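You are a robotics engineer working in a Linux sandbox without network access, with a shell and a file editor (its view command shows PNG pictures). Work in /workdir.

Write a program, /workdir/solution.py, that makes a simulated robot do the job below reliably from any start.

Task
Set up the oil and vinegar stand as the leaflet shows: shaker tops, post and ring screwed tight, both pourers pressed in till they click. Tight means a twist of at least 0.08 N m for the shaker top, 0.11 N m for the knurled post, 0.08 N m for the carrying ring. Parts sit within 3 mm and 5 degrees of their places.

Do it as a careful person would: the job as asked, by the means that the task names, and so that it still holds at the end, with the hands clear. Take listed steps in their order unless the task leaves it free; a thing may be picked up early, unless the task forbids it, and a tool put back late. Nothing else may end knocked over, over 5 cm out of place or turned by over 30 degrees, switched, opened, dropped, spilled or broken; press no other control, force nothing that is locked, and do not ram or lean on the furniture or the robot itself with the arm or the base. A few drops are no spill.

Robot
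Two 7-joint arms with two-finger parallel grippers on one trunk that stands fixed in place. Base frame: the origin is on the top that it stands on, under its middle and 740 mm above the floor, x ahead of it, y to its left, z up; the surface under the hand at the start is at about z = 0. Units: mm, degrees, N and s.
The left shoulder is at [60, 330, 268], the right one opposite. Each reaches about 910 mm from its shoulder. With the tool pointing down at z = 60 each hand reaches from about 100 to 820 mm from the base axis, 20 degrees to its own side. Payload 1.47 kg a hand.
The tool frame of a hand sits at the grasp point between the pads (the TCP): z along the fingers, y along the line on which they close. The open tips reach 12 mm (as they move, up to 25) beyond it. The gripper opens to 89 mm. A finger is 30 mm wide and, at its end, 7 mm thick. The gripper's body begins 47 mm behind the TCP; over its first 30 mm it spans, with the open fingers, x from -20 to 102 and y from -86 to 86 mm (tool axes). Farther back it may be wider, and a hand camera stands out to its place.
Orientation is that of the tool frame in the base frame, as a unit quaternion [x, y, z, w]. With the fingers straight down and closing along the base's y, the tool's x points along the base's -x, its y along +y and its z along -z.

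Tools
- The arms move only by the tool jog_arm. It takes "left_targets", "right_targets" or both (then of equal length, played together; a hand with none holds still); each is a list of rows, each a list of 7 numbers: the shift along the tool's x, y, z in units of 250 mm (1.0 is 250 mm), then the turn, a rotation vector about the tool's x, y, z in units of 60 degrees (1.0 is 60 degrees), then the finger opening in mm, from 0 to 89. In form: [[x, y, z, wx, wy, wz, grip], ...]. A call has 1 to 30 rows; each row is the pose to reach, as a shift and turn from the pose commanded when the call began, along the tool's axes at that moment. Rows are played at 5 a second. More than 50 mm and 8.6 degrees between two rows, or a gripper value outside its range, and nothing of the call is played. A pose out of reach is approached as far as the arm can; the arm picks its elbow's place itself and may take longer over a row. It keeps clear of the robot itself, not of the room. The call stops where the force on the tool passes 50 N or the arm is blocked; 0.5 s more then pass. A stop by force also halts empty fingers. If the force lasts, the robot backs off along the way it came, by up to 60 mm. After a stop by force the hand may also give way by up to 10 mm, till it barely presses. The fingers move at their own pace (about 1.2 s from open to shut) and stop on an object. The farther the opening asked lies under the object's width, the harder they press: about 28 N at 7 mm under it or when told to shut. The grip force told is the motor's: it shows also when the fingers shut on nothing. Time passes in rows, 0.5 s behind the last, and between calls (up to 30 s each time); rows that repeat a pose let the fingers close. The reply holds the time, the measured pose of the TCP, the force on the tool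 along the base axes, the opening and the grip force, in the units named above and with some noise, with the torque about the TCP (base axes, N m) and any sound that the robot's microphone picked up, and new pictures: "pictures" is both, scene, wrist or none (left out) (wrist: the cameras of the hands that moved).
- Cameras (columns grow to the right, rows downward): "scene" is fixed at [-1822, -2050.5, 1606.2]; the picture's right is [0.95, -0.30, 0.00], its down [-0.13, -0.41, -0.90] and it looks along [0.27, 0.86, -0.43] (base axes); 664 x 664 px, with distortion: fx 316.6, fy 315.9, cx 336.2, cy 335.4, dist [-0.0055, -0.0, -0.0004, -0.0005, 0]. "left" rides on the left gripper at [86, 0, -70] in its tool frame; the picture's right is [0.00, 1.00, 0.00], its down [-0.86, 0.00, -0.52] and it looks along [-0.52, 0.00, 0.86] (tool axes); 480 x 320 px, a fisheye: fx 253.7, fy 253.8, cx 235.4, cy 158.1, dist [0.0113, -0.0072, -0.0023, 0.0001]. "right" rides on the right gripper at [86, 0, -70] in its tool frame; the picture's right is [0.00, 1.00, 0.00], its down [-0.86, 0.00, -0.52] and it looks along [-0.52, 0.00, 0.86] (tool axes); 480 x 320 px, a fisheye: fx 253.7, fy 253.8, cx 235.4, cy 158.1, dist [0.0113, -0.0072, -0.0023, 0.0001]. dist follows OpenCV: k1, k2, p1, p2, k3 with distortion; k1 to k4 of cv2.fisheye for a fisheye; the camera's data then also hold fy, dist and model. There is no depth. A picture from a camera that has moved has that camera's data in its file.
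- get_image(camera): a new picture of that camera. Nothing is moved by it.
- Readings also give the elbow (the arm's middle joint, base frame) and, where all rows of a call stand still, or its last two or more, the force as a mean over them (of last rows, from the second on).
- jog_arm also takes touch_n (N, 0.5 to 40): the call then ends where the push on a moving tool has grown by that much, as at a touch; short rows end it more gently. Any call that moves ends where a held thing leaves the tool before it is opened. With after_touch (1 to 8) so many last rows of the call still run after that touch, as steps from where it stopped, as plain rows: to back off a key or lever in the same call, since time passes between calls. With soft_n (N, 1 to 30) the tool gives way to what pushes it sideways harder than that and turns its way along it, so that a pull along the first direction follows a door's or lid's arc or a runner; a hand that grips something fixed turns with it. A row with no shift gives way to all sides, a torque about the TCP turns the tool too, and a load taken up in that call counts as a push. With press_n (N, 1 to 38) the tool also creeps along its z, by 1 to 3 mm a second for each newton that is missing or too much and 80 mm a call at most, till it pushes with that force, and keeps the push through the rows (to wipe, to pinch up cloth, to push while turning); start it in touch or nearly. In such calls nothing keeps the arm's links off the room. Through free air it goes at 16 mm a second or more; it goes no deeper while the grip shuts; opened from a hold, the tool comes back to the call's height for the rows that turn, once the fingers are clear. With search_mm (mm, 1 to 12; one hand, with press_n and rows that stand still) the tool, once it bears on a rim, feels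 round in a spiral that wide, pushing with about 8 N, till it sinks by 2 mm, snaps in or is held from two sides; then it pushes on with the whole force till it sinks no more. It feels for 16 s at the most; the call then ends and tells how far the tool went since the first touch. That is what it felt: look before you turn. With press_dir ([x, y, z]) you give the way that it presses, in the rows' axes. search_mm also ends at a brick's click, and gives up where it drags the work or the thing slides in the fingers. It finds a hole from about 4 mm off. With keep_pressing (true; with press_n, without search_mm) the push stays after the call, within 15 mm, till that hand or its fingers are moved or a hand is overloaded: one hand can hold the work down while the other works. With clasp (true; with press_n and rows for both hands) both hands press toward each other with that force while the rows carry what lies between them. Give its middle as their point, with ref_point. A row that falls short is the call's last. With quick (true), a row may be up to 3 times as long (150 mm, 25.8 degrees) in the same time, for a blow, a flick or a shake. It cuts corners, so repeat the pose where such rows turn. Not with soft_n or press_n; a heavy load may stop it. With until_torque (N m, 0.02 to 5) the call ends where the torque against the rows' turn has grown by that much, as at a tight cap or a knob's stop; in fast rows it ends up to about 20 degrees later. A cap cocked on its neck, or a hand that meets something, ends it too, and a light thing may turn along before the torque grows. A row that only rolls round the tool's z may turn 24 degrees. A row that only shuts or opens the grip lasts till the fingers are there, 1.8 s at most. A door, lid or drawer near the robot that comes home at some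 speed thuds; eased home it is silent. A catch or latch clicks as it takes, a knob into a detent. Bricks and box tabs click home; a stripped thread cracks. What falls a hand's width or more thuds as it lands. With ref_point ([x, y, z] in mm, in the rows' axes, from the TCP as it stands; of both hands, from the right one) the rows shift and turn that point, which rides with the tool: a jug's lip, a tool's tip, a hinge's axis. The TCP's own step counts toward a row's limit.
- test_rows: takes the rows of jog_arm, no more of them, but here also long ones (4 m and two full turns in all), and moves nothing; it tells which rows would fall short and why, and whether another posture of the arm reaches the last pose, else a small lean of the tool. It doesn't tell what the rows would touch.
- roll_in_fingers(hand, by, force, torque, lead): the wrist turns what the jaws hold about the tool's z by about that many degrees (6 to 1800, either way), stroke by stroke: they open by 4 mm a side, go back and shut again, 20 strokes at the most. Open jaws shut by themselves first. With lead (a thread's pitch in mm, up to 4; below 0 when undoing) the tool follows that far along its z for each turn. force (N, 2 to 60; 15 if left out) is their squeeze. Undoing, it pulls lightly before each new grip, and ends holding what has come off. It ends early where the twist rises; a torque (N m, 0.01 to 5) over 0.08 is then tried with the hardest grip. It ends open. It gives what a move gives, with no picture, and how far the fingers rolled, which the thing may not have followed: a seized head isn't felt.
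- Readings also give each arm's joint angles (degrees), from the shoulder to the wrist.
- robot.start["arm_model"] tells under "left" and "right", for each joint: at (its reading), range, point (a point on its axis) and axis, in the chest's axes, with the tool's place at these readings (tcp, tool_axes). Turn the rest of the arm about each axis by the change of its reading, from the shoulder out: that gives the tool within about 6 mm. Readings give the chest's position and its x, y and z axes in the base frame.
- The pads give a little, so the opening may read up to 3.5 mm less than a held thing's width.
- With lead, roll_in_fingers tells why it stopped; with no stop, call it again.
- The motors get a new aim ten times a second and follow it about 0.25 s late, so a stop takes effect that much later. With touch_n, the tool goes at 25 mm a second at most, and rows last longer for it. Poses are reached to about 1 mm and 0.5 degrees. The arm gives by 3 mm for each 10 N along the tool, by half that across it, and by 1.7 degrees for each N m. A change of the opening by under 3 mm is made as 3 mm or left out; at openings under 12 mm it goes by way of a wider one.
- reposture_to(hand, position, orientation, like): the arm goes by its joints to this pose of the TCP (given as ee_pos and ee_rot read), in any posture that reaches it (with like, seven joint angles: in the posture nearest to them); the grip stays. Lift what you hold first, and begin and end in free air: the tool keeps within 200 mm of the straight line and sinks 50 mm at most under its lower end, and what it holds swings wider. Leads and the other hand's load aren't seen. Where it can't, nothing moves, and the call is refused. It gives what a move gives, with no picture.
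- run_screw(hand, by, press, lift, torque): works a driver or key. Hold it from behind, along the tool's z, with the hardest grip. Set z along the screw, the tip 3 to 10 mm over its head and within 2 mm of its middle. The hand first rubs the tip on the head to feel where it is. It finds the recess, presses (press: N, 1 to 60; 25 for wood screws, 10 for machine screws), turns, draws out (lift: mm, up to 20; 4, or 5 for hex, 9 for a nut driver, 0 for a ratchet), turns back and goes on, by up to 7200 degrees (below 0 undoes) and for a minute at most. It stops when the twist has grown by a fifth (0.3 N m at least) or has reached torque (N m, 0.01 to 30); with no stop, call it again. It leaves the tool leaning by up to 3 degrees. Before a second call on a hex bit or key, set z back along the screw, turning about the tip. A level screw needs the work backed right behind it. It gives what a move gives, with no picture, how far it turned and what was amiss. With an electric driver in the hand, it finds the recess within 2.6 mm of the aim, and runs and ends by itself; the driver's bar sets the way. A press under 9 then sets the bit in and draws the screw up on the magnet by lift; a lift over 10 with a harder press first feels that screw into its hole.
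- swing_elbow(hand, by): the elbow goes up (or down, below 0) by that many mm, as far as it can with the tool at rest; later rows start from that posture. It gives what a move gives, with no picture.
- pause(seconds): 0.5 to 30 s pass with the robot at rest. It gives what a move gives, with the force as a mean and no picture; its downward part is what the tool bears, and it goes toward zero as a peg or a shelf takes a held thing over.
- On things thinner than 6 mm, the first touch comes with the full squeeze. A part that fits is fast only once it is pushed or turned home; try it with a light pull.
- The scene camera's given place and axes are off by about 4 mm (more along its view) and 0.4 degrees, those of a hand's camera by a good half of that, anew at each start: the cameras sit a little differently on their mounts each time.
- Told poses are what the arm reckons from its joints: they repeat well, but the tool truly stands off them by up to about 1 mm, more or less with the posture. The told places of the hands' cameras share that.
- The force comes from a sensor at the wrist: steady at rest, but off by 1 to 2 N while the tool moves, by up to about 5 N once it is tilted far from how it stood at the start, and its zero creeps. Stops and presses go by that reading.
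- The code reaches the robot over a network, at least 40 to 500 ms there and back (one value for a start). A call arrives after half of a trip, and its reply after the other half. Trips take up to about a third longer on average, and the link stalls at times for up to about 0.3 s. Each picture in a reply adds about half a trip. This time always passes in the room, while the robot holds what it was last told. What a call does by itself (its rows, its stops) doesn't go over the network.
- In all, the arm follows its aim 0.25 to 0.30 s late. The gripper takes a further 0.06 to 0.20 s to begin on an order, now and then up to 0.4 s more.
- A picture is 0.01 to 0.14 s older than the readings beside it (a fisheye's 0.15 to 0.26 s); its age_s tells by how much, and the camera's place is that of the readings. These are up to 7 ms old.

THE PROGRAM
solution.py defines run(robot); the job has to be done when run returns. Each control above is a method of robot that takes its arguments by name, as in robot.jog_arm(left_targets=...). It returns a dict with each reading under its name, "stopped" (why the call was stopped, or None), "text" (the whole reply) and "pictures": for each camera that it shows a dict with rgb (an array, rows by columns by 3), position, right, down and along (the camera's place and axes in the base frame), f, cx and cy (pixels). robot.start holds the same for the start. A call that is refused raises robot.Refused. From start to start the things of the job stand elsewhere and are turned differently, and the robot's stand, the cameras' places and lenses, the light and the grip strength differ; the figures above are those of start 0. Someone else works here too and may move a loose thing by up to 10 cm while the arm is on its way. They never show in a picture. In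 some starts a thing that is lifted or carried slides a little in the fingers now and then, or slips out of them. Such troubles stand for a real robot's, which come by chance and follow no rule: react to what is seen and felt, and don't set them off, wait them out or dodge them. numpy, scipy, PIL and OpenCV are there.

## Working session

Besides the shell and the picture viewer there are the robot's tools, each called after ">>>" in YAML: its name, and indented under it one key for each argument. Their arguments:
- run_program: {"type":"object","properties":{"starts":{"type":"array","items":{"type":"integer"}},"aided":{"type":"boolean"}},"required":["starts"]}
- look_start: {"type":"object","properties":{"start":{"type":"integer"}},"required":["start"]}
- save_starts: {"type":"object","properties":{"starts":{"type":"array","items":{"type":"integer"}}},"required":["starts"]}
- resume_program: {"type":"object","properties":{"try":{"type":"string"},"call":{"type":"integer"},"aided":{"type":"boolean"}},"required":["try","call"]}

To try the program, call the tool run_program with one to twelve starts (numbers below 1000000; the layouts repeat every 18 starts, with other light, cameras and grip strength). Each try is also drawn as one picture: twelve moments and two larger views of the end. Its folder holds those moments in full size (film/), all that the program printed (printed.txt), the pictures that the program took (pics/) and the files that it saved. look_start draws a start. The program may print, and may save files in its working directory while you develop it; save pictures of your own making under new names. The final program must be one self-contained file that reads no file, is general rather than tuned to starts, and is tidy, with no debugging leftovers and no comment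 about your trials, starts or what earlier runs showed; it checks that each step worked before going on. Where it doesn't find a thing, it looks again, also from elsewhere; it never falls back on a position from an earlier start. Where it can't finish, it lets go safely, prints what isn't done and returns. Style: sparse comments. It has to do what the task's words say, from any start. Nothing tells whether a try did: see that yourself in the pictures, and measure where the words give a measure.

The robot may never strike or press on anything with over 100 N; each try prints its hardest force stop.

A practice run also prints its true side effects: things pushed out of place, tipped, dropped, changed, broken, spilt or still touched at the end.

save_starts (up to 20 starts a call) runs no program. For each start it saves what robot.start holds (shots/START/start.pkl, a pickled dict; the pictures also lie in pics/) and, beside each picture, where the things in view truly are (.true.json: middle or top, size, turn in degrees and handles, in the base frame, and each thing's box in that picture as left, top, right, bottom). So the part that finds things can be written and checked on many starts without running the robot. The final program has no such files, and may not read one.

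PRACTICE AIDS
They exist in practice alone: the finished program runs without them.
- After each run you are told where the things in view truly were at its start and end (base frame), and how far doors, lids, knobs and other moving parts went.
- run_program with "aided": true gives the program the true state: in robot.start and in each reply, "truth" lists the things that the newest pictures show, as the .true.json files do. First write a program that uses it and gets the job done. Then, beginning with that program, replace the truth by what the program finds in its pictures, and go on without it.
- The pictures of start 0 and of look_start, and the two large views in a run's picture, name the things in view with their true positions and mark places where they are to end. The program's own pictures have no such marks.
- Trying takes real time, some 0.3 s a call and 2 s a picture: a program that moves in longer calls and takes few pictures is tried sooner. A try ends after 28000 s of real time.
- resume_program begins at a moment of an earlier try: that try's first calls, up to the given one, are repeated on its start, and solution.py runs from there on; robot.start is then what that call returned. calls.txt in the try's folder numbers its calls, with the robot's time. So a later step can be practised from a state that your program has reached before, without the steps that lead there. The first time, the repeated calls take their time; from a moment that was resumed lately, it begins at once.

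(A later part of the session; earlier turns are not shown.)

View /tmp/m.png

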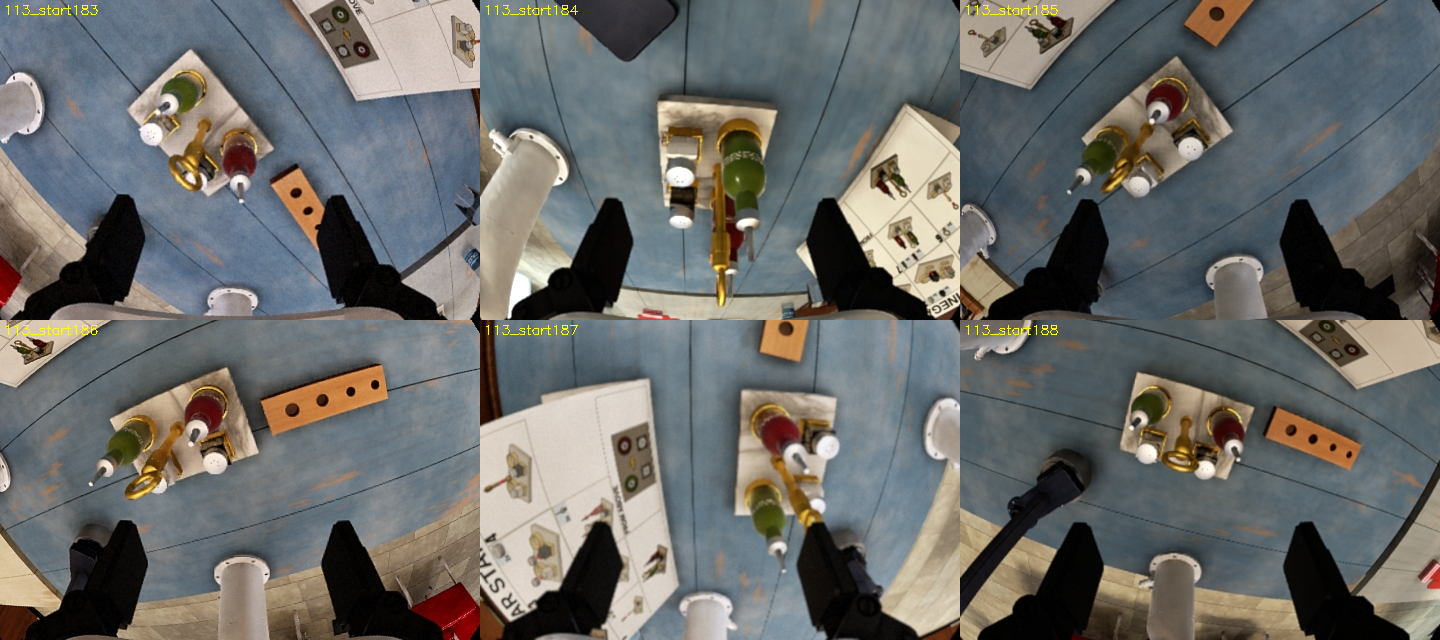

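```bash
cd /workdir && cat dev/final.py; ls -d */113* 2>/dev/null; ls; for d in $(ls -d */113_* 2>/dev/null); do echo == $d; tail -n 8 $d/printed.txt; done
```

```text
# final.py RUN : true places in the last views against the seats, and a sheet of the last pictures
exec(open('/workdir/dev/load.py').read())
ims, lab = [], []
for d in sorted(glob.glob(f'/workdir/runs/{sys.argv[1]}*')):
    fs = sorted(glob.glob(d + '/v???.pkl'))
    if fs:
        v = load_view(fs[-1]); T = v.truth; pl = [t for t in T if 'plinth' in t['name']][0]
        P = inv(at(*pl['centre'][:2]) @ rot_z(pl['yaw']))
        want = [('salt', *SQUARE_SEATS[0], 49), ('pepper', *SQUARE_SEATS[1], 49), *[('top', *s, 77) for s in SQUARE_SEATS], ('post', *STUD, 90), ('ring', *STUD, 179), ('oil', *ROUND_SEATS[0], 78), ('vinegar', *ROUND_SEATS[1], 78), *[('pourer', *s, 151) for s in ROUND_SEATS]]
        print(os.path.basename(d), *('%s %.1f/%d' % (k, *min([(length(apply(P, np.array([t['centre']]))[0] - p), t['tilt']) for t in T if k in t['name']], default=(99, 99))) for k, *p in want))
    p = sorted(f for f in glob.glob(d + '/pics/*.png') if 'scene' not in f)[-1]
    ims.append(cv2.imread(p)); lab.append(os.path.basename(d))
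sheet(ims, 3, labels=lab)
runs/113_start183
runs/113_start184
runs/113_start185
runs/113_start186
runs/113_start187
runs/113_start188
__pycache__
dev
pics
runs
shots
solution.py
src
start0
== runs/113_start183
The stand is set up.
== runs/113_start184
The stand is set up.
== runs/113_start185
the salt shaker is not where it was
the shaker top is not where it was
The stand is set up.
== runs/113_start186
stopped (left hand): the held thing left the tool; the commanded pose is now the measured one
reposture_to was refused: it found no way there; nothing moved
The stand is set up.
== runs/113_start187
the shaker top is not where it was
stopped in row 5 (left hand): the held thing left the tool; the commanded pose is now the measured one
The stand is set up.
== runs/113_start188
the pepper shaker is not where it was
the pepper shaker is not where it was
no way to take hold of the pepper shaker where it lay
no way to take hold of the pepper shaker where it lay
no way to take hold of the pepper shaker where it lay
stopped (left hand): the arm was blocked (hand on the other arm); the commanded pose is now the measured one
out of reach
The stand is set up.
```

```bash
cd /workdir && ls runs/113_start184 runs/113_start184/film | head -40; ls runs/113_start184/pics | tail -8; sed -n 245,272p runs/113_start188/calls.txt | cut -c1-260
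```

```text
runs/113_start184:
calls.txt
film
film.png
pics
printed.txt
solution.py

runs/113_start184/film:
00_0s.png
01_40s.png
02_66s.png
03_104s.png
04_134s.png
05_189s.png
06_239s.png
07_340s.png
08_427s.png
09_591s.png
10_692s.png
11_789s.png
421_right.json
421_right.png
435_right.json
435_right.png
440_right.json
440_right.png
443_right.json
443_right.png
245 395.4 s reposture_to
246 396.6 s pause
247 396.7 s get_image
248 403.7 s jog_arm
249 406.1 s reposture_to
250 407.7 s reposture_to
251 409.2 s reposture_to
252 411.4 s reposture_to
253 412.8 s reposture_to
254 414.0 s reposture_to
255 417.7 s jog_arm
256 419.2 s jog_arm
257 422.9 s jog_arm
258 425.5 s jog_arm
259 427.2 s pause
260 428.5 s jog_arm
261 429.5 s jog_arm
262 431.2 s pause
263 433.3 s jog_arm
264 434.1 s reposture_to
265 435.7 s pause
266 436.8 s jog_arm
267 438.5 s pause
268 439.4 s jog_arm
269 441.0 s pause
270 442.1 s jog_arm
271 443.8 s pause
272 445.5 s reposture_to
```

```bash
cd /workdir && wc -l src/*.py && cat dev/build.sh && grep -n "def \|^class " solution.py | head -200
```

```text
    88 src/a_geom.py
   221 src/b_shapes.py
   188 src/c_arm.py
   159 src/d_view.py
   118 src/e_parts.py
   288 src/f_cell.py
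   188 src/g_find.py
   267 src/h_sight.py
   417 src/j_job.py
  1934 total
#!/bin/bash
cd /workdir; cat src/*.py > solution.py; for f in "$@"; do cat dev/$f.py >> solution.py; done; python -m py_compile solution.py && wc -l solution.py
20:class Trouble(Exception):
26:def unit(v):
30:def frame(position=(0, 0, 0), turn=(0, 0, 0)):
38:def at(x=0, y=0, z=0):
42:def rot_y(angle):
46:def rot_z(angle):
50:def turn_of(T):
54:def inv(T):
58:def apply(T, points):
62:def length(v):
66:def angle_between(a, b):
70:def righting(axis):
75:def pointing_down(yaw, pitch=0):
80:def between(A, B, step, angle):
98:def slab(x0, x1, y0, y1, z0, z1, kind=WHITE):
103:def square(half, z0, z1, kind=WHITE, x=0, y=0):
107:def drum(r, z0, z1, kind=WHITE, x=0, y=0):
111:def cones(outline, kind=WHITE):
115:def distance_to(solids, points):
123:def along_line(a, b, spacing):
128:def round_about(radius, spacing):
133:def on_solids(solids, turns, heights):
141:def solid_edges(solid, eye, spacing):
171:class Thing:
179:    def __init__(self, name, solids, pose=None):
190:    def spread_skin(self, shares, n=64):
201:    def posed_skin(self, poses):
207:    def pose(self):
213:    def pose(self, pose):
216:    def place_on(self, base):
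223:    def ride_on(self, host):
228:    def middle(self):
231:    def distance(self, points, far=100, solids=None):
238:    def hides(self, points, eye):
250:    def edges(self, eye, spacing):
259:    def balls(self):
268:class Ground:
271:    def __init__(self, things):
276:    def depth(self, points):
281:    def settle(self, thing, poses):
285:def tip_reach(opening):
293:def hand_solids(opening):
300:def hand_balls(opening):
315:class Arm:
318:    def __init__(self, robot, side, readings):
339:    def read(self, name):
343:    def pose(self):
347:    def joints(self):
351:    def width(self):
354:    def forward(self, q):
367:    def facing(self, points):
371:    def solve(self, poses, seed=None):
397:    def allows(self, q):
400:    def failures(self, q):
404:    def links(self, q):
415:    def balls(self, q, opening, load=None):
420:    def load_balls(self):
426:    def spill_angle(self, q):
431:    def levelled(self, q):
440:    def call(self, tool, **options):
449:    def take_on(self, part, hold, grasp):
453:    def lost_load(self):
456:    def jog(self, poses, hold=0, **options):
469:    def follow(self, poses, hold=0, **options):
476:    def straight(self, pose, step=25, hold=0, **options):
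479:    def roll(self, pose, start, end):
483:    def set_grip(self, opening):
487:    def repose(self, q):
503:def told_pose(picture):
509:class View:
512:    def __init__(self, picture, pose, blockers=()):
519:    def eye(self):
522:    def project(self, points):
529:    def pixels(self):
532:    def rays(self):
539:    def inside(self, uv, border=3):
543:    def sample(self, image, uv):
547:    def silhouette(self, shells):
555:    def covered(self, things, grow=2, kind=None):
563:    def visible_edges(self, thing, others):
577:    def outline(self, pose, edges):
584:    def across_edges(self, pose, edges, reach):
597:def nearest_edge(contrast):
609:def fit(thing, views, sigma, pivot=None, others=()):
615:    def posed(moves):
618:    def measure(reach):
667:class Part(Thing):
677:    def __init__(self, name, base, seat, colour=WHITE):
682:    def done(self):
686:    def outlines(self):
695:    def trade_places(self, twin):
699:class Shaker(Part):
707:class Top(Part):
714:    def spread_skin(self, shares):
719:class Post(Part):
728:class Ring(Part):
737:class Bottle(Part):
744:class Pourer(Part):
752:class Leaflet(Thing):
760:class Block(Thing):
781:def cheapest(plans):
785:class Cell:
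789:    def __init__(self, robot):
800:    def found(self):
803:    def on_table(self, points, margin=0, front=FRONT):
810:    def assembly(self, base):
818:    def ground(self, without):
821:    def other(self, arm):
824:    def gaps(self, arm, q, opening, load=None, other=None):
837:    def set_table(self, plinth):
846:    def route(self, arm, goal):
855:        def clear(q):
860:        def free(a, b):
890:    def travel(self, arm, goal):
901:    def rise(self, arm):
911:    def take_turn(self, arm, goal):
918:    def rate(self, arm, poses, starts, opening):
933:    def pick_options(self, arm, part, hold, ground):
953:    def plan_place(self, arm, part, seats, held, hold):
963:    def picks(self, part, holds):
967:    def plan_pick(self, part, seats, picks=None):
975:    def free_spots(self, part, rests, n=1500):
984:    def resting_places(self, arm):
994:    def plan_detour(self, part, seats):
1012:    def plan_meeting(self, giver, held, n=400):
1025:    def plan_drag(self, part, n=300):
1044:    def plan_strokes(self, grip, opening, least):
1072:def density(tones, mean, spread):
1077:class Evidence:
1080:    def __init__(self, view, things):
1102:    def share(self, thing, kind):
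1107:    def explain(self, thing):
1115:    def lookup(self, uv, kinds):
1119:    def likeness(self, thing, poses):
1131:    def guesses(self, thing, rests, n):
1146:def shaken(thing, pose, n=20):
1153:def distinct(points, apart, keep, together):
1159:def candidates(thing, source, evidence, rest, possible, ground=None):
1190:def shows_black(view, thing):
1195:def shows_holes(view, face):
1203:def strange_edges(view, things):
1216:def outline_likeness(part, poses, view, strange):
1225:def tumbled(part, seat, places, views, things, ground, n=50000):
1258:def quality(view, points, things):
1265:def around(centre, spread):
1270:def best_of(options):
1277:class Sight:
1280:    def __init__(self, cell):
1288:    def calibrate(self, arm, picture):
1295:    def take_in(self, arm, picture):
1306:    def look(self, arm):
1317:    def lose(self, thing):
1326:    def refit(self, thing, view, sigma, pivot=None, restarts=(at(),), wider=None):
1341:    def verify(self, thing, pose, evidence, lean):
1355:    def adopt(self, thing, support, pose):
1362:    def attend(self, thing, pose, place):
1367:    def judge(self, thing, poses, lean):
1382:    def detect(self, thing, source, lean):
1386:        def possible(points):
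1402:    def search_stand(self, part):
1423:    def turn_over(self, top, view):
1442:    def best_view(self):
1473:    def look_round(self):
1482:    def study(self, view):
1504:    def search(self):
1526:class Job:
1527:    def __init__(self, robot):
1543:    def seats(self, part):
1548:    def is_seated(self, part):
1553:    def check_stand(self, view):
1561:    def plan_grasp(self, part):
1577:    def drag_out(self, part):
1588:    def grip_on(self, arm, part, hold):
1593:    def is_caught(self, arm, view):
1602:    def pick(self, part, plan):
1638:    def hand_over(self, giver):
1660:    def bring_over(self, arm, seats):
1679:    def lower(self, arm, seat, entry, beyond=8):
1691:    def dab_in(self, arm, seat, view):
1710:    def let_go(self, arm, host, pose):
1717:    def put(self, arm):
1730:    def check_seated(self, arm, part):
1737:    def reach_down(self, part, opening):
1758:    def press(self, part):
1779:    def screw(self, part):
1814:    def square_up(self, arm, ring, grip, roll, rolls):
1835:    def set_down(self, arm):
1844:    def advance(self, part):
1867:    def inspect(self):
1886:    def back_off(self, arm):
1896:    def fold_arms(self):
1904:    def attempt(self, action, *arguments):
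1913:    def run(self):
1933:def run(robot):
```

```bash
cd /workdir && sed -n 315,500p solution.py
```

```text
class Arm:
    """One arm's kinematics, with the third joint kept still (at zero the elbow is up), and its jog commands."""

    def __init__(self, robot, side, readings):
        self.robot, self.side, self.readings = robot, side, readings
        model = readings['arm_model'][side]
        chest = at(*readings['chest position'])
        chest[:3, :3] = np.transpose(readings['chest axes'])
        self.zero = np.array(model['at'])
        self.limits = np.array(model['range']) + [4, -4]
        self.limits[5, 0] = 12
        self.points = apply(chest, np.array(model['point']))
        self.axes = unit(np.array(model['axis']) @ chest[:3, :3].T)
        self.cross = np.cross(np.eye(3), self.axes[:, None])
        tool = at(*model['tcp'])
        tool[:3, :3] = np.transpose(model['tool_axes'])
        self.tool = chest @ tool
        self.base = self.points[0] * [1, 1, 0]
        self.outward = np.sign(self.forward(FOLDED[None])[2][0, 3, 1] * self.base[1])
        self.aim, self.grip = self.pose, min(self.width, OPEN)
        self.load = self.hold = self.held_width = self.grasp = None
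        self.heard = ''
        self.parked, self.failed = FOLDED, np.zeros((0, 7))

    def read(self, name):
        return np.array(self.readings[f'{self.side}_{name}'], float)

    @property
    def pose(self):
        return frame(self.read('ee_pos'), Rotation.from_quat(self.read('ee_rot')).as_rotvec(degrees=True))

    @property
    def joints(self):
        return self.read('joint angles')

    @property
    def width(self):
        return float(self.read('width'))

    def forward(self, q):
        """Tool poses, joint points and joint axes for rows of joint angles."""
        a = np.radians(q - self.zero)[:, :, None, None]
        turns = np.eye(3) + np.sin(a) * self.cross + (1 - np.cos(a)) * (self.cross @ self.cross)
        T = np.tile(np.eye(4), (len(q), 1, 1))
        points, axes = np.empty((2, len(q), 7, 3))
        R, t = T[:, :3, :3], T[:, :3, 3]
        for i in range(7):
            points[:, i], axes[:, i] = R @ self.points[i] + t, R @ self.axes[i]
            R[:] = R @ turns[:, i]
            t[:] = points[:, i] - R @ self.points[i]
        return T @ self.tool, points, axes

    def facing(self, points):
        d = points - self.base
        return np.degrees(np.arctan2(d[..., 1], d[..., 0])) * np.sign(self.axes[0, 2])

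    def solve(self, poses, seed=None):
        """Joint angles for the poses, and which of the poses are within reach."""
        poses = poses.reshape(-1, 4, 4)
        q = np.zeros((len(poses), 7)) + ([0, 0, 0, 105, 0, 75, 0] if seed is None else seed)
        if seed is None:
            q[:, 0] = self.facing(poses[:, :3, 3] - 250 * poses[:, :3, 2])
            T, _, axes = self.forward(q)
            D = inv(T) @ poses
            roll = np.degrees(np.arctan2(D[:, 1, 0] - D[:, 0, 1], D[:, 0, 0] + D[:, 1, 1]))
            q[:, 6] = roll * np.sign(np.sum(axes[:, 6] * T[:, :3, 2], 1))
        left = np.arange(len(q))
        for _ in range(25):
            if not len(left):
                break
            T, points, axes = self.forward(q[left])
            miss = np.hstack([(poses[left, :3, 3] - T[:, :3, 3]) / 300, np.radians(turn_of(poses[left] @ inv(T)))])
            J = np.concatenate([np.cross(axes, T[:, None, :3, 3] - points) / 300, axes], 2)
            J[:, 2] = 0
            step = (J @ np.linalg.solve(J.transpose(0, 2, 1) @ J + 2e-3 * np.eye(6), miss[..., None]))[..., 0]
            q[left] += np.degrees(step / np.maximum(1, 2 * np.abs(step).max(1, keepdims=True)))
            left = left[np.abs(miss).max(1) > 5e-4]
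        q = (q + 180) % 360 - 180
        ok = self.allows(q)
        ok[left] = False
        return q, ok

    def allows(self, q):
        return ((q > self.limits[:, 0]) & (q < self.limits[:, 1])).all(-1) & (q[..., 3] > 24)

    def failures(self, q):
        """How often the arm failed to take a posture close to each of these."""
        return (np.abs(q[:, None] - self.failed)[..., :6].max(-1) < 8).sum(1)

    def links(self, q):
        """Tool poses, and balls round the upper arm and the forearm; the last four are housings that stand out sideways."""
        T, points, axes = self.forward(q)
        shoulder, elbow, wrist = points[:, 1], points[:, 3], points[:, 5]
        bend = wrist + axes[:, 4] * np.sum((elbow - wrist) * axes[:, 4], 1, keepdims=True)
        centres = [wrist + (bend - wrist) * k for k in (0, .2, .4, .6, .8, 1)]
        centres += [elbow, points[:, 2], (points[:, 2] + shoulder) / 2, (wrist + T[:, :3, 3] - 247 * T[:, :3, 2]) / 2]
        out = self.outward * axes
        centres += [elbow + 62 * out[:, 3], centres[4] + 62 * out[:, 3], wrist + 52 * out[:, 5], centres[1] + 52 * out[:, 5]]
        return T, np.stack(centres, 1), np.array([55, 48, 48, 50, 50, 50, 62, 62, 68, 52, 48, 48, 43, 43.])

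    def balls(self, q, opening, load=None):
        T, centres, radii = self.links(q)
        hand = hand_balls(opening) if load is None else np.vstack([hand_balls(opening), load])
        return np.hstack([centres, apply(T, hand[:, :3])]), np.r_[radii, hand[:, 3]]

    def load_balls(self):
        if self.load is None:
            return None
        balls = self.load.balls()
        return np.c_[apply(self.load.local, balls[:, :3]), balls[:, 3]]

    def spill_angle(self, q):
        if self.load is None or not self.load.spills:
            return np.zeros(len(q))
        return angle_between((self.forward(q)[0] @ self.load.local)[:, :3, 2], UP)

    def levelled(self, q):
        """Postures near to these in which an open vessel in the hand stands upright."""
        if not self.spill_angle(q).any():
            return q
        poses = self.forward(q)[0]
        poses[:, :3, :3] = (righting((poses @ self.load.local)[:, :3, 2]) @ poses)[:, :3, :3]
        q, ok = self.solve(poses, q)
        return q[ok]

    def call(self, tool, **options):
        try:
            reply = getattr(self.robot, tool)(**options)
        except self.robot.Refused as refusal:
            raise Trouble(f'{tool} was refused: {refusal}')
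        self.readings.update(reply)
        self.heard += str(reply.get('heard', ''))
        return reply

    def take_on(self, part, hold, grasp):
        self.load, self.hold, self.held_width, self.grasp = part, hold, self.width, grasp
        part.host, part.local = self, grasp

    def lost_load(self):
        return self.load is not None and self.width < self.held_width - 4

    def jog(self, poses, hold=0, **options):
        """Plays the poses as rows. Returns the reply; only a stop that the options ask for is no trouble."""
        D = inv(self.aim) @ poses
        rows = np.c_[D[:, :3, 3] / 250, turn_of(D) / 60, np.full(len(D), self.grip)].tolist()
        reply = self.call('jog_arm', pictures='none', **{f'{self.side}_targets': rows + rows[-1:] * hold}, **options)
        short = any('out of reach' in key for key in reply)
        self.aim = self.pose if reply['stopped'] or short or 'press_n' in options else poses[-1]
        if self.load is None and 'left the tool' in (reply['stopped'] or ''):
            return self.straight(poses[-1], step=10, **options)
        if reply['stopped'] and not ('asked' in reply['stopped'] or 'press_n' in options) or short:
            raise Trouble(reply['stopped'] or 'out of reach')
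        return reply

    def follow(self, poses, hold=0, **options):
        for start in range(0, len(poses), 26):
            reply = self.jog(poses[start:start + 26], hold if start + 26 >= len(poses) else 0, **options)
            if reply['stopped']:
                break
        return reply

    def straight(self, pose, step=25, hold=0, **options):
        return self.follow(between(self.aim, pose, step, 5), hold, **options)

    def roll(self, pose, start, end):
        self.follow(pose @ rot_z(np.linspace(start, end, int(abs(end - start) / 22) + 2)[1:]))
        return end

        self.grip = float(np.clip(opening, 0, OPEN))
        return self.jog(self.aim[None])

    def repose(self, q):
        pose = self.forward(q[None])[0][0]
        self.failed = np.vstack([self.failed, q])
        reply = self.call('reposture_to', hand=self.side, position=pose[:3, 3].tolist(), like=q.tolist(),
                          orientation=Rotation.from_matrix(pose[:3, :3]).as_quat().tolist())
        self.failed = self.failed[:-1]
        self.aim = self.pose if reply['stopped'] else pose
        if reply['stopped'] or self.lost_load():
            raise Trouble(reply['stopped'] or f'the {self.load.name} slipped out')


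# ---------------------------------------------------------------- pictures

SWELL = .3
```

```bash
cd /workdir && sed -n 772,1066p solution.py
```

```text
        *(slab(-60 - z / 4, 42 - z / 4.5, -20, 20, z, z + 130) for z in range(110, 900, 130))]


# ---------------------------------------------------------------- getting about

HOVER, RISE, DRAG, APART, AWAY = 60, 25, 30, 128, 170
Plan = namedtuple('Plan', 'cost arm pose joints opening hold')


def cheapest(plans):
    return min((plan for plan in plans if plan.cost < 70), key=lambda plan: plan.cost, default=None)


class Cell:
    """The arms, what stands round them, and the ways between. While things are missing, the hands keep above a floor
    as high as these."""

    def __init__(self, robot):
        self.readings = dict(robot.start)
        self.arms = [Arm(robot, side, self.readings) for side in HANDS]
        feet = [drum(r, 0, z, WHITE, arm.base[0] + x, arm.base[1])
                for arm in self.arms for x, r, z in ((0, 67, 18), (0, 52, 215), (-80, 26, 70))]
        self.trunk = Thing('trunk', MAST + feet, at())
        self.things, self.last_places = [], []
        self.floor = self.doubt = 0
        self.table = None
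        self.walls = np.array([[0, 1, 0, 480], [0, -1, 0, 480], [-.707, .707, 0, 580], [-.707, -.707, 0, 580]])

    def found(self):
        return [thing for thing in self.things if thing.pose is not None]

    def on_table(self, points, margin=0, front=FRONT):
        """The far corners, where other tableware stands, do not count."""
        if self.table is None:
            return length(points - [300, 0, 0]) < 400 - margin
        x, y, _ = np.moveaxis(apply(inv(self.table), points), -1, 0)
        return np.min([640 - np.abs(x), y - front, WALL - y, 830 - np.abs(x) - y, points[..., 0] + 130], 0) > margin

    def assembly(self, base):
        """The base and all that rides on it as one thing, and the found things that are no part of that."""
        places = {thing: place for thing in self.things if (place := thing.place_on(base)) is not None}
        whole = base
        if len(places) > 1:
            whole = Thing(base.name, np.vstack([t.solids + np.r_[p[:3, 3], [0] * 6] for t, p in places.items()]), base.pose)
        return whole, [thing for thing in self.found() if thing not in places]

    def ground(self, without):
        return Ground([self.trunk, *(thing for thing in self.assembly(without)[1] if not isinstance(thing.host, Arm))])

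    def other(self, arm):
        return self.arms[arm is self.arms[0]]

    def gaps(self, arm, q, opening, load=None, other=None):
        """The free space round the arm, and round what it holds, for each row of joint angles."""
        centres, radii = arm.balls(q, opening, load)
        d = np.minimum((centres @ self.walls[:, :3].T + self.walls[:, 3]).min(-1), centres[..., 2] - self.floor)
        d += 8 * ((radii < 4) & (d > 4))
        for thing in [self.trunk, *self.found(), *self.last_places]:
            if thing is not arm.load:
                d = np.minimum(d, thing.distance(centres))
        theirs = self.other(arm).links((self.other(arm).joints if other is None else other)[None])
        axis = np.vstack([theirs[1][0, :-4], self.other(arm).points[1], apply(theirs[0], UP * [[0], [-90], [-170]])[0]])
        d = np.minimum(d, cdist(centres.reshape(-1, 3), axis).min(1).reshape(d.shape) - APART)
        return (d - radii * np.where(radii > 15, 1.12, 1)).min(1)

    def set_table(self, plinth):
        """Takes the table to lie in line with the stand, with the wall behind, and finds each arm a rest out of the way."""
        self.table, inward = plinth, -plinth[:3, 1]
        self.walls = np.r_[inward, WALL - inward @ plinth[:3, 3]][None]
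        q = np.array([[q1, *fold] for q1 in range(-90, 31, 10) for fold in (FOLDED[1:], (-14, 0, 88, 0, 106, 0))], float)
        for arm in self.arms:
            merit = np.minimum(length(arm.forward(q)[0][:, :2, 3] - plinth[:2, 3]), 520) - np.abs(q[:, 0]) + 2 * q[:, 1]
            arm.parked = q[np.argmax(merit + 20 * np.minimum(self.gaps(arm, q, OPEN, other=FOLDED), 35))]

    def route(self, arm, goal):
        """Joint waypoints to the goal, from a roadmap whose edges are checked only when a shortest way uses them."""
        ends, load = np.array([arm.joints, goal]), arm.load_balls()
        poses = arm.forward(ends)[0]
        tight = self.gaps(arm, ends, arm.width, load) - 1
        shifts = [at(z=z) @ poses @ at(z=-back) for z, back in ((40, 0), (90, 0), (150, 0), (240, 0), (0, 70), (90, 70))]
        near, ok = arm.solve(np.array(shifts), np.tile(ends, (len(shifts), 1)))
        near = near[ok]

        def clear(q):
            away = np.abs(q[:, None] - ends).max(-1)
            ok = self.gaps(arm, q, arm.width, load) >= np.minimum((tight + margin / 35 * away).min(1), margin)
            return ok & (arm.spill_angle(q) < arm.spill_angle(ends).max() + 20)

        def free(a, b):
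            q = np.linspace(a, b, int(np.abs(b - a).max() / 1.5) + 2)
            between_ends = np.abs(q[:, None] - ends).max(-1).min(1) > 15
            return not arm.failures(q[between_ends]).any() and clear(q[1::7]).all() and clear(q).all()

        for spread, margin in ((12, 22), (30, 22), (20, 14), (50, 14), (20, 7), (50, 7)):
            mixed = ends[0] + RNG.uniform(-.3, 1.3, (120, 1)).clip(0, 1) * (ends[1] - ends[0])
            mixed += spread * RNG.normal([0, -.5, 0, -.3, 0, 0, 0], [1, 1, 0, 1, 1, 1, 1], (120, 7))
            extra = np.vstack([near, arm.levelled(mixed[arm.allows(mixed)])])
            nodes = np.vstack([ends, extra[clear(extra) & (arm.failures(extra) == 0)]])
            hands = arm.forward(nodes)[0][:, :3, 3]
            cost = cdist(nodes, nodes, 'chebyshev') + cdist(hands, hands) / 5 + 20
            checked = set()
            for _ in range(400):
                total, after = dijkstra(cost, indices=1, return_predecessors=True)
                if np.isinf(total[0]):
                    break
                path = [0]
                while path[-1] != 1:
                    path.append(after[path[-1]])
                for i, j in zip(path, path[1:]):
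                    if (i, j) not in checked and not free(nodes[i], nodes[j]):
                        cost[i, j] = cost[j, i] = 0
                        break
                    checked.add((i, j))
                else:
                    return nodes[path]
        arm.failed = np.vstack([arm.failed, goal])
        raise Trouble(f'no free way for the {arm.side} arm')

    def travel(self, arm, goal):
        path = self.route(arm, goal)
        for a, b in zip(path, path[1:]):
            for parts in range(1, 9):
                q = np.linspace(a, b, 2 * parts + 1)
                hands = arm.forward(q)[0][:, :3, 3]
                if length(hands[1::2] - (hands[:-1:2] + hands[2::2]) / 2).max() < 35 and np.abs(q[2] - q[0]).max() < 150:
                    break
            for stop in q[2::2] if np.abs(b - a).max() > .5 else ():
                arm.repose(stop)

    def rise(self, arm):
        """Lifts the hand straight up above the floor; where it cannot get so high, the floor is lowered to it."""
        poses = at(z=np.arange(0, 260, 20)) @ arm.aim
        q, ok = arm.solve(poses, arm.joints)
        gaps = self.gaps(arm, q, arm.width, arm.load_balls()).clip(max=10)
        steps = np.argmin(np.r_[(np.diff(gaps) > 1) & ok[1:], False])
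        self.floor = np.clip(self.floor + gaps[steps], 0, self.floor)
        if steps:
            arm.straight(poses[steps])

    def take_turn(self, arm, goal):
        """Brings the arm to the goal, once the other one is out of the way."""
        other = self.other(arm)
        if other.load is None and np.abs(other.joints - other.parked).max() > 5:
            self.travel(other, other.parked)
        self.travel(arm, goal)

    def rate(self, arm, poses, starts, opening):
        """Joint angles at the starts, and the cost of the straight ways from there to the poses."""
        q, ok = arm.solve(poses)
        begin = q.copy()
        begin[ok], reached = arm.solve(starts[ok], q[ok])
        ok[ok] = reached & (np.abs(begin - q)[ok].max(1) < 40)
        cost = np.full(len(q), np.inf)
        if ok.any():
            gaps = [self.gaps(arm, (q + k * (begin - q))[ok], opening, other=self.other(arm).parked) for k in (0, .3, .6, 1)]
            gap = np.minimum(np.min(gaps, 0), gaps[-1] - 4)
            slack = np.minimum(q[ok] - arm.limits[:, 0], arm.limits[:, 1] - q[ok]).min(1).clip(0, q[ok, 3] - 20)
            cost[ok] = np.where(gap > 1, 60 / np.maximum(gap, 1), np.inf) + 20 / (slack + 2)
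        cost += 20 * np.maximum(arm.failures(begin), arm.failures(q))
        return begin, cost + np.abs(begin - arm.joints).max(1) / 80 + self.doubt * RNG.random(len(q))

    def pick_options(self, arm, part, hold, ground):
        """For each pitch, the best way to take the part, with the finger tips kept off the ground."""
        slides, last_resort = [0] if hold is part.holds[0] else [0, -5, 5, -10, 10], 8 * (hold.width > 50)
        tip = tip_reach(hold.width)
        pitch, slide, roll = (a.reshape(-1, len(part.rolls)) for a in np.meshgrid(hold.pitches, slides, part.rolls))
        poses = part.pose @ hold.spot @ pointing_down(roll, pitch)
        poses = poses @ at(x=slide + hold.shift * np.sin(np.radians(pitch)), z=hold.depth - tip)
        corners = np.array([[x, y * (hold.width / 2 + 7), tip] for x in (-15, 15) for y in (-1, 1)])
        back = (1.5 + ground.depth(apply(poses, corners)).max(-1)).clip(0) / np.maximum(-poses[..., 2, 2], .1)
        poses, ok = poses @ at(z=-back), (back < hold.depth - 2.2) & (poses[..., 2, 2] < .1)
        best = {}
        for spare, extra in ((26, 0), (11, 4)):
            q, cost = np.zeros(ok.shape + (7,)), np.full(ok.shape, np.inf)
            q[ok], cost[ok] = self.rate(arm, poses[ok], poses[ok] @ at(z=-HOVER), hold.width + spare)
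            cost += extra + last_resort + np.abs(slide) / 3 + angle_between(poses[..., :3, 2], -UP) / 8
            for i, j in enumerate(cost.argmin(1)):
                if cost[i, j] < (best[i].cost if i in best else np.inf):
                    best[i] = Plan(cost[i, j], arm, poses[i, j], q[i, j], hold.width + spare, hold)
        return list(best.values())

    def plan_place(self, arm, part, seats, held, hold):
        """The best of the seats for a part that the tool holds at the pose held, in the part's frame."""
        poses, opening = seats @ held, hold.width + 10
        q, cost = self.rate(arm, poses, at(z=part.overlap + RISE) @ poses, opening)
        ok = np.isfinite(cost)
        cost[ok] += self.rate(arm, poses[ok], poses[ok] @ at(z=-HOVER), opening)[1]
        cost += isinstance(part, Ring) * 8 * (np.abs(seats[:, :3, 0] @ seats[0, :3, 0]) < .99)
        i = cost.argmin()
        return Plan(cost[i] / 2, arm, poses[i], q[i], opening, hold)

    def picks(self, part, holds):
        ground = self.ground(part)
        return [pick for arm in self.arms for hold in holds for pick in self.pick_options(arm, part, hold, ground)]

    def plan_pick(self, part, seats, picks=None):
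        """The cheapest grasp that also serves to put the part on one of the seats."""
        picks, pose = self.picks(part, part.holds[:1]) if picks is None else picks, part.pose
        part.local = None
        costs = [self.plan_place(pick.arm, part, seats, inv(pose) @ pick.pose, pick.hold).cost for pick in picks]
        part.pose = pose
        return cheapest(pick._replace(cost=pick.cost + cost) for pick, cost in zip(picks, costs))

    def free_spots(self, part, rests, n=1500):
        """Places on the table well away from all else, the nearest first: for each, the part's poses in one of the rests."""
        poses = frame(RNG.uniform([100, -550, 0], [700, 550, 0], (n, 3))) @ rot_z(RNG.uniform(0, 360, n)) @ RNG.choice(rests, n)
        points = apply(poses, part.skin[::4])
        room = np.min([thing.distance(points) for thing in [self.trunk, *self.found()] if thing is not part], (0, 2))
        room *= (self.on_table(points, 90) & (apply(inv(self.table), points)[..., 1] < 220)).all(1)
        cost = length(points.mean(1) - part.middle) + 200 * RNG.random(n) - 30 * room.clip(0, 50)
        return poses[np.argsort(cost)[:30], None] @ rot_z(part.rolls - part.rolls[0])

    def resting_places(self, arm):
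        """Poses in which to set the load down the same way up as it was taken, or at worst with the same slant."""
        part, taken = arm.load, arm.load.taken
        slanted = at(*-taken[:2, 3], 12 - apply(taken, part.skin)[:, 2].min()) @ taken
        for rest in min(part.rests, key=lambda rest: abs(rest[2, 2] - taken[2, 2])), slanted:
            stops = np.vstack(self.free_spots(part, [rest]))
            if np.isfinite(self.plan_place(arm, part, stops, inv(arm.grasp), arm.hold).cost):
                break
        return stops

    def plan_detour(self, part, seats):
        """A grasp, and a place on the table from which the part is easier to fit; none if it is to change hands."""
        if isinstance(part, Top) and (plan := cheapest(self.picks(part, [part.by_rim]))):
            return plan, None
        start, picks, fallback = part.pose, self.picks(part, part.holds), None
        rests = part.rests[:1] if part.spills and start[2, 2] > .9 else part.rests[isinstance(part, Post):]
        for stops in sorted(self.free_spots(part, rests), key=lambda stops: part.spills and stops[0, 2, 2] < .9):
            plan = self.plan_pick(part, stops, picks)
            if plan:
                part.pose = stops[0]
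                onward = self.plan_pick(part, seats)
                part.pose = start
                if onward and onward.cost < 35:
                    return plan, stops
                if not fallback or stops[0, 2, 2] > fallback[1][0, 2, 2]:
                    fallback = plan, stops
        return fallback or (None, None)

    def plan_meeting(self, giver, held, n=400):
        """Joint angles in which the giver holds its load out and the other arm faces it; which of the grasps that suits."""
        taker, choices = self.other(giver), RNG.integers(len(held), size=n)
        offers = frame(RNG.uniform([300, -100, 280], [500, 100, 450], (n, 3)), RNG.normal(0, 15, (n, 3)))
        offers = offers @ pointing_down(90 * np.sign(giver.base[1]), 90) @ rot_z(RNG.uniform(-90, 90, n))
        takes = offers @ giver.grasp @ held[choices]
        offering, cost = self.rate(giver, offers @ at(z=-AWAY), offers, OPEN)
        facing, more = self.rate(taker, takes, takes @ at(z=-AWAY), OPEN)
        for i in np.argsort(cost + more)[:np.isfinite(cost + more).sum()]:
            if self.gaps(taker, facing[i, None], OPEN, other=offering[i])[0] > 0:
                return offering[i], facing[i], held[choices[i]]
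        raise Trouble('no room for the hands to meet')

    def plan_drag(self, part, n=300):
        """Where to set the shut finger tips on the part, and the shift that draws it into the open."""
        ground, points, shifts = self.ground(part), apply(part.pose, part.skin), DRAG * round_about(DRAG, 8)
        swept = points + shifts[:, None, None] * np.linspace(.2, 1, 5)[:, None, None]
        beside = swept[:, -1:] + 22 * round_about(22, 10)[:, None]
        crowding = 5 * np.mean(ground.depth(swept) > 3, (1, 2)) + np.mean(ground.depth(beside) > 3, (1, 2))
        shift = frame(shifts[np.argmin(crowding + .02 * RNG.random(len(shifts)))])
        shell = np.vstack(apply(part.pose, part.shell))
        crest = shell[shell[:, 2] > shell[:, 2].max() - 2].mean(0) - .1 * shift[:3, 3]
        poses = frame(crest, RNG.normal(0, [20, 20, 0], (n, 3))) @ pointing_down(RNG.uniform(0, 360, n))
        lowest_edge = -np.clip(8 * poses[:, 2, :2], -1, 1) * [12, 4]
        poses = at(z=9) @ poses @ at(*-lowest_edge.T, -tip_reach(0))
        plans = []
        for arm in self.arms:
            (q, cost), (_, onward) = (self.rate(arm, each, each @ at(z=-HOVER), 0) for each in (poses, shift @ poses))
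            cost += onward + angle_between(poses[:, :3, 2], -UP) - np.abs(poses[:, :3, 0] @ shift[:3, 3]) / 2
            plans.append(Plan(cost.min(), arm, poses[cost.argmin()], q[cost.argmin()], 0, None))
        return min(plans, key=lambda plan: plan.cost), shift

    def plan_strokes(self, grip, opening, least):
        """The arm with the widest free range of rolls about a grip from above; these rolls, and their joints."""
        plans = []
        for arm in self.arms:
            rolls = np.arange(0, 360, 6.)
            poses = grip @ rot_z(rolls)
            q, cost = self.rate(arm, poses, poses @ at(z=-HOVER), opening)
            free = np.isfinite(cost) & (cost <= max(25, cost.min() + 8) + self.doubt)
            joined = free & np.roll(free, 1) & (np.abs(q - np.roll(q, 1, 0)).max(1) < 20)
            for first in np.nonzero(free & ~joined)[0]:
                n = np.argmin(np.roll(joined, -first - 1)) + 1
                busy = np.abs(arm.joints - arm.parked).max() > 5
                if 6 * n > least:
                    plans.append((n * (2 if busy else 1), arm, rolls[first] + 6 * np.arange(n), np.roll(q, -first, 0)[:n]))
        if not plans:
            raise Trouble('no room to turn the hand')
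        return max(plans, key=lambda plan: plan[0])[1:]


# ---------------------------------------------------------------- finding things

# Lightness, yellowness and redness of each material, counted from the table's, and how much they vary.
TONES = np.float32([[1 / 3, 1 / 3, 1 / 3], [.5, .5, -1], [.65, -1.35, .7]])
```

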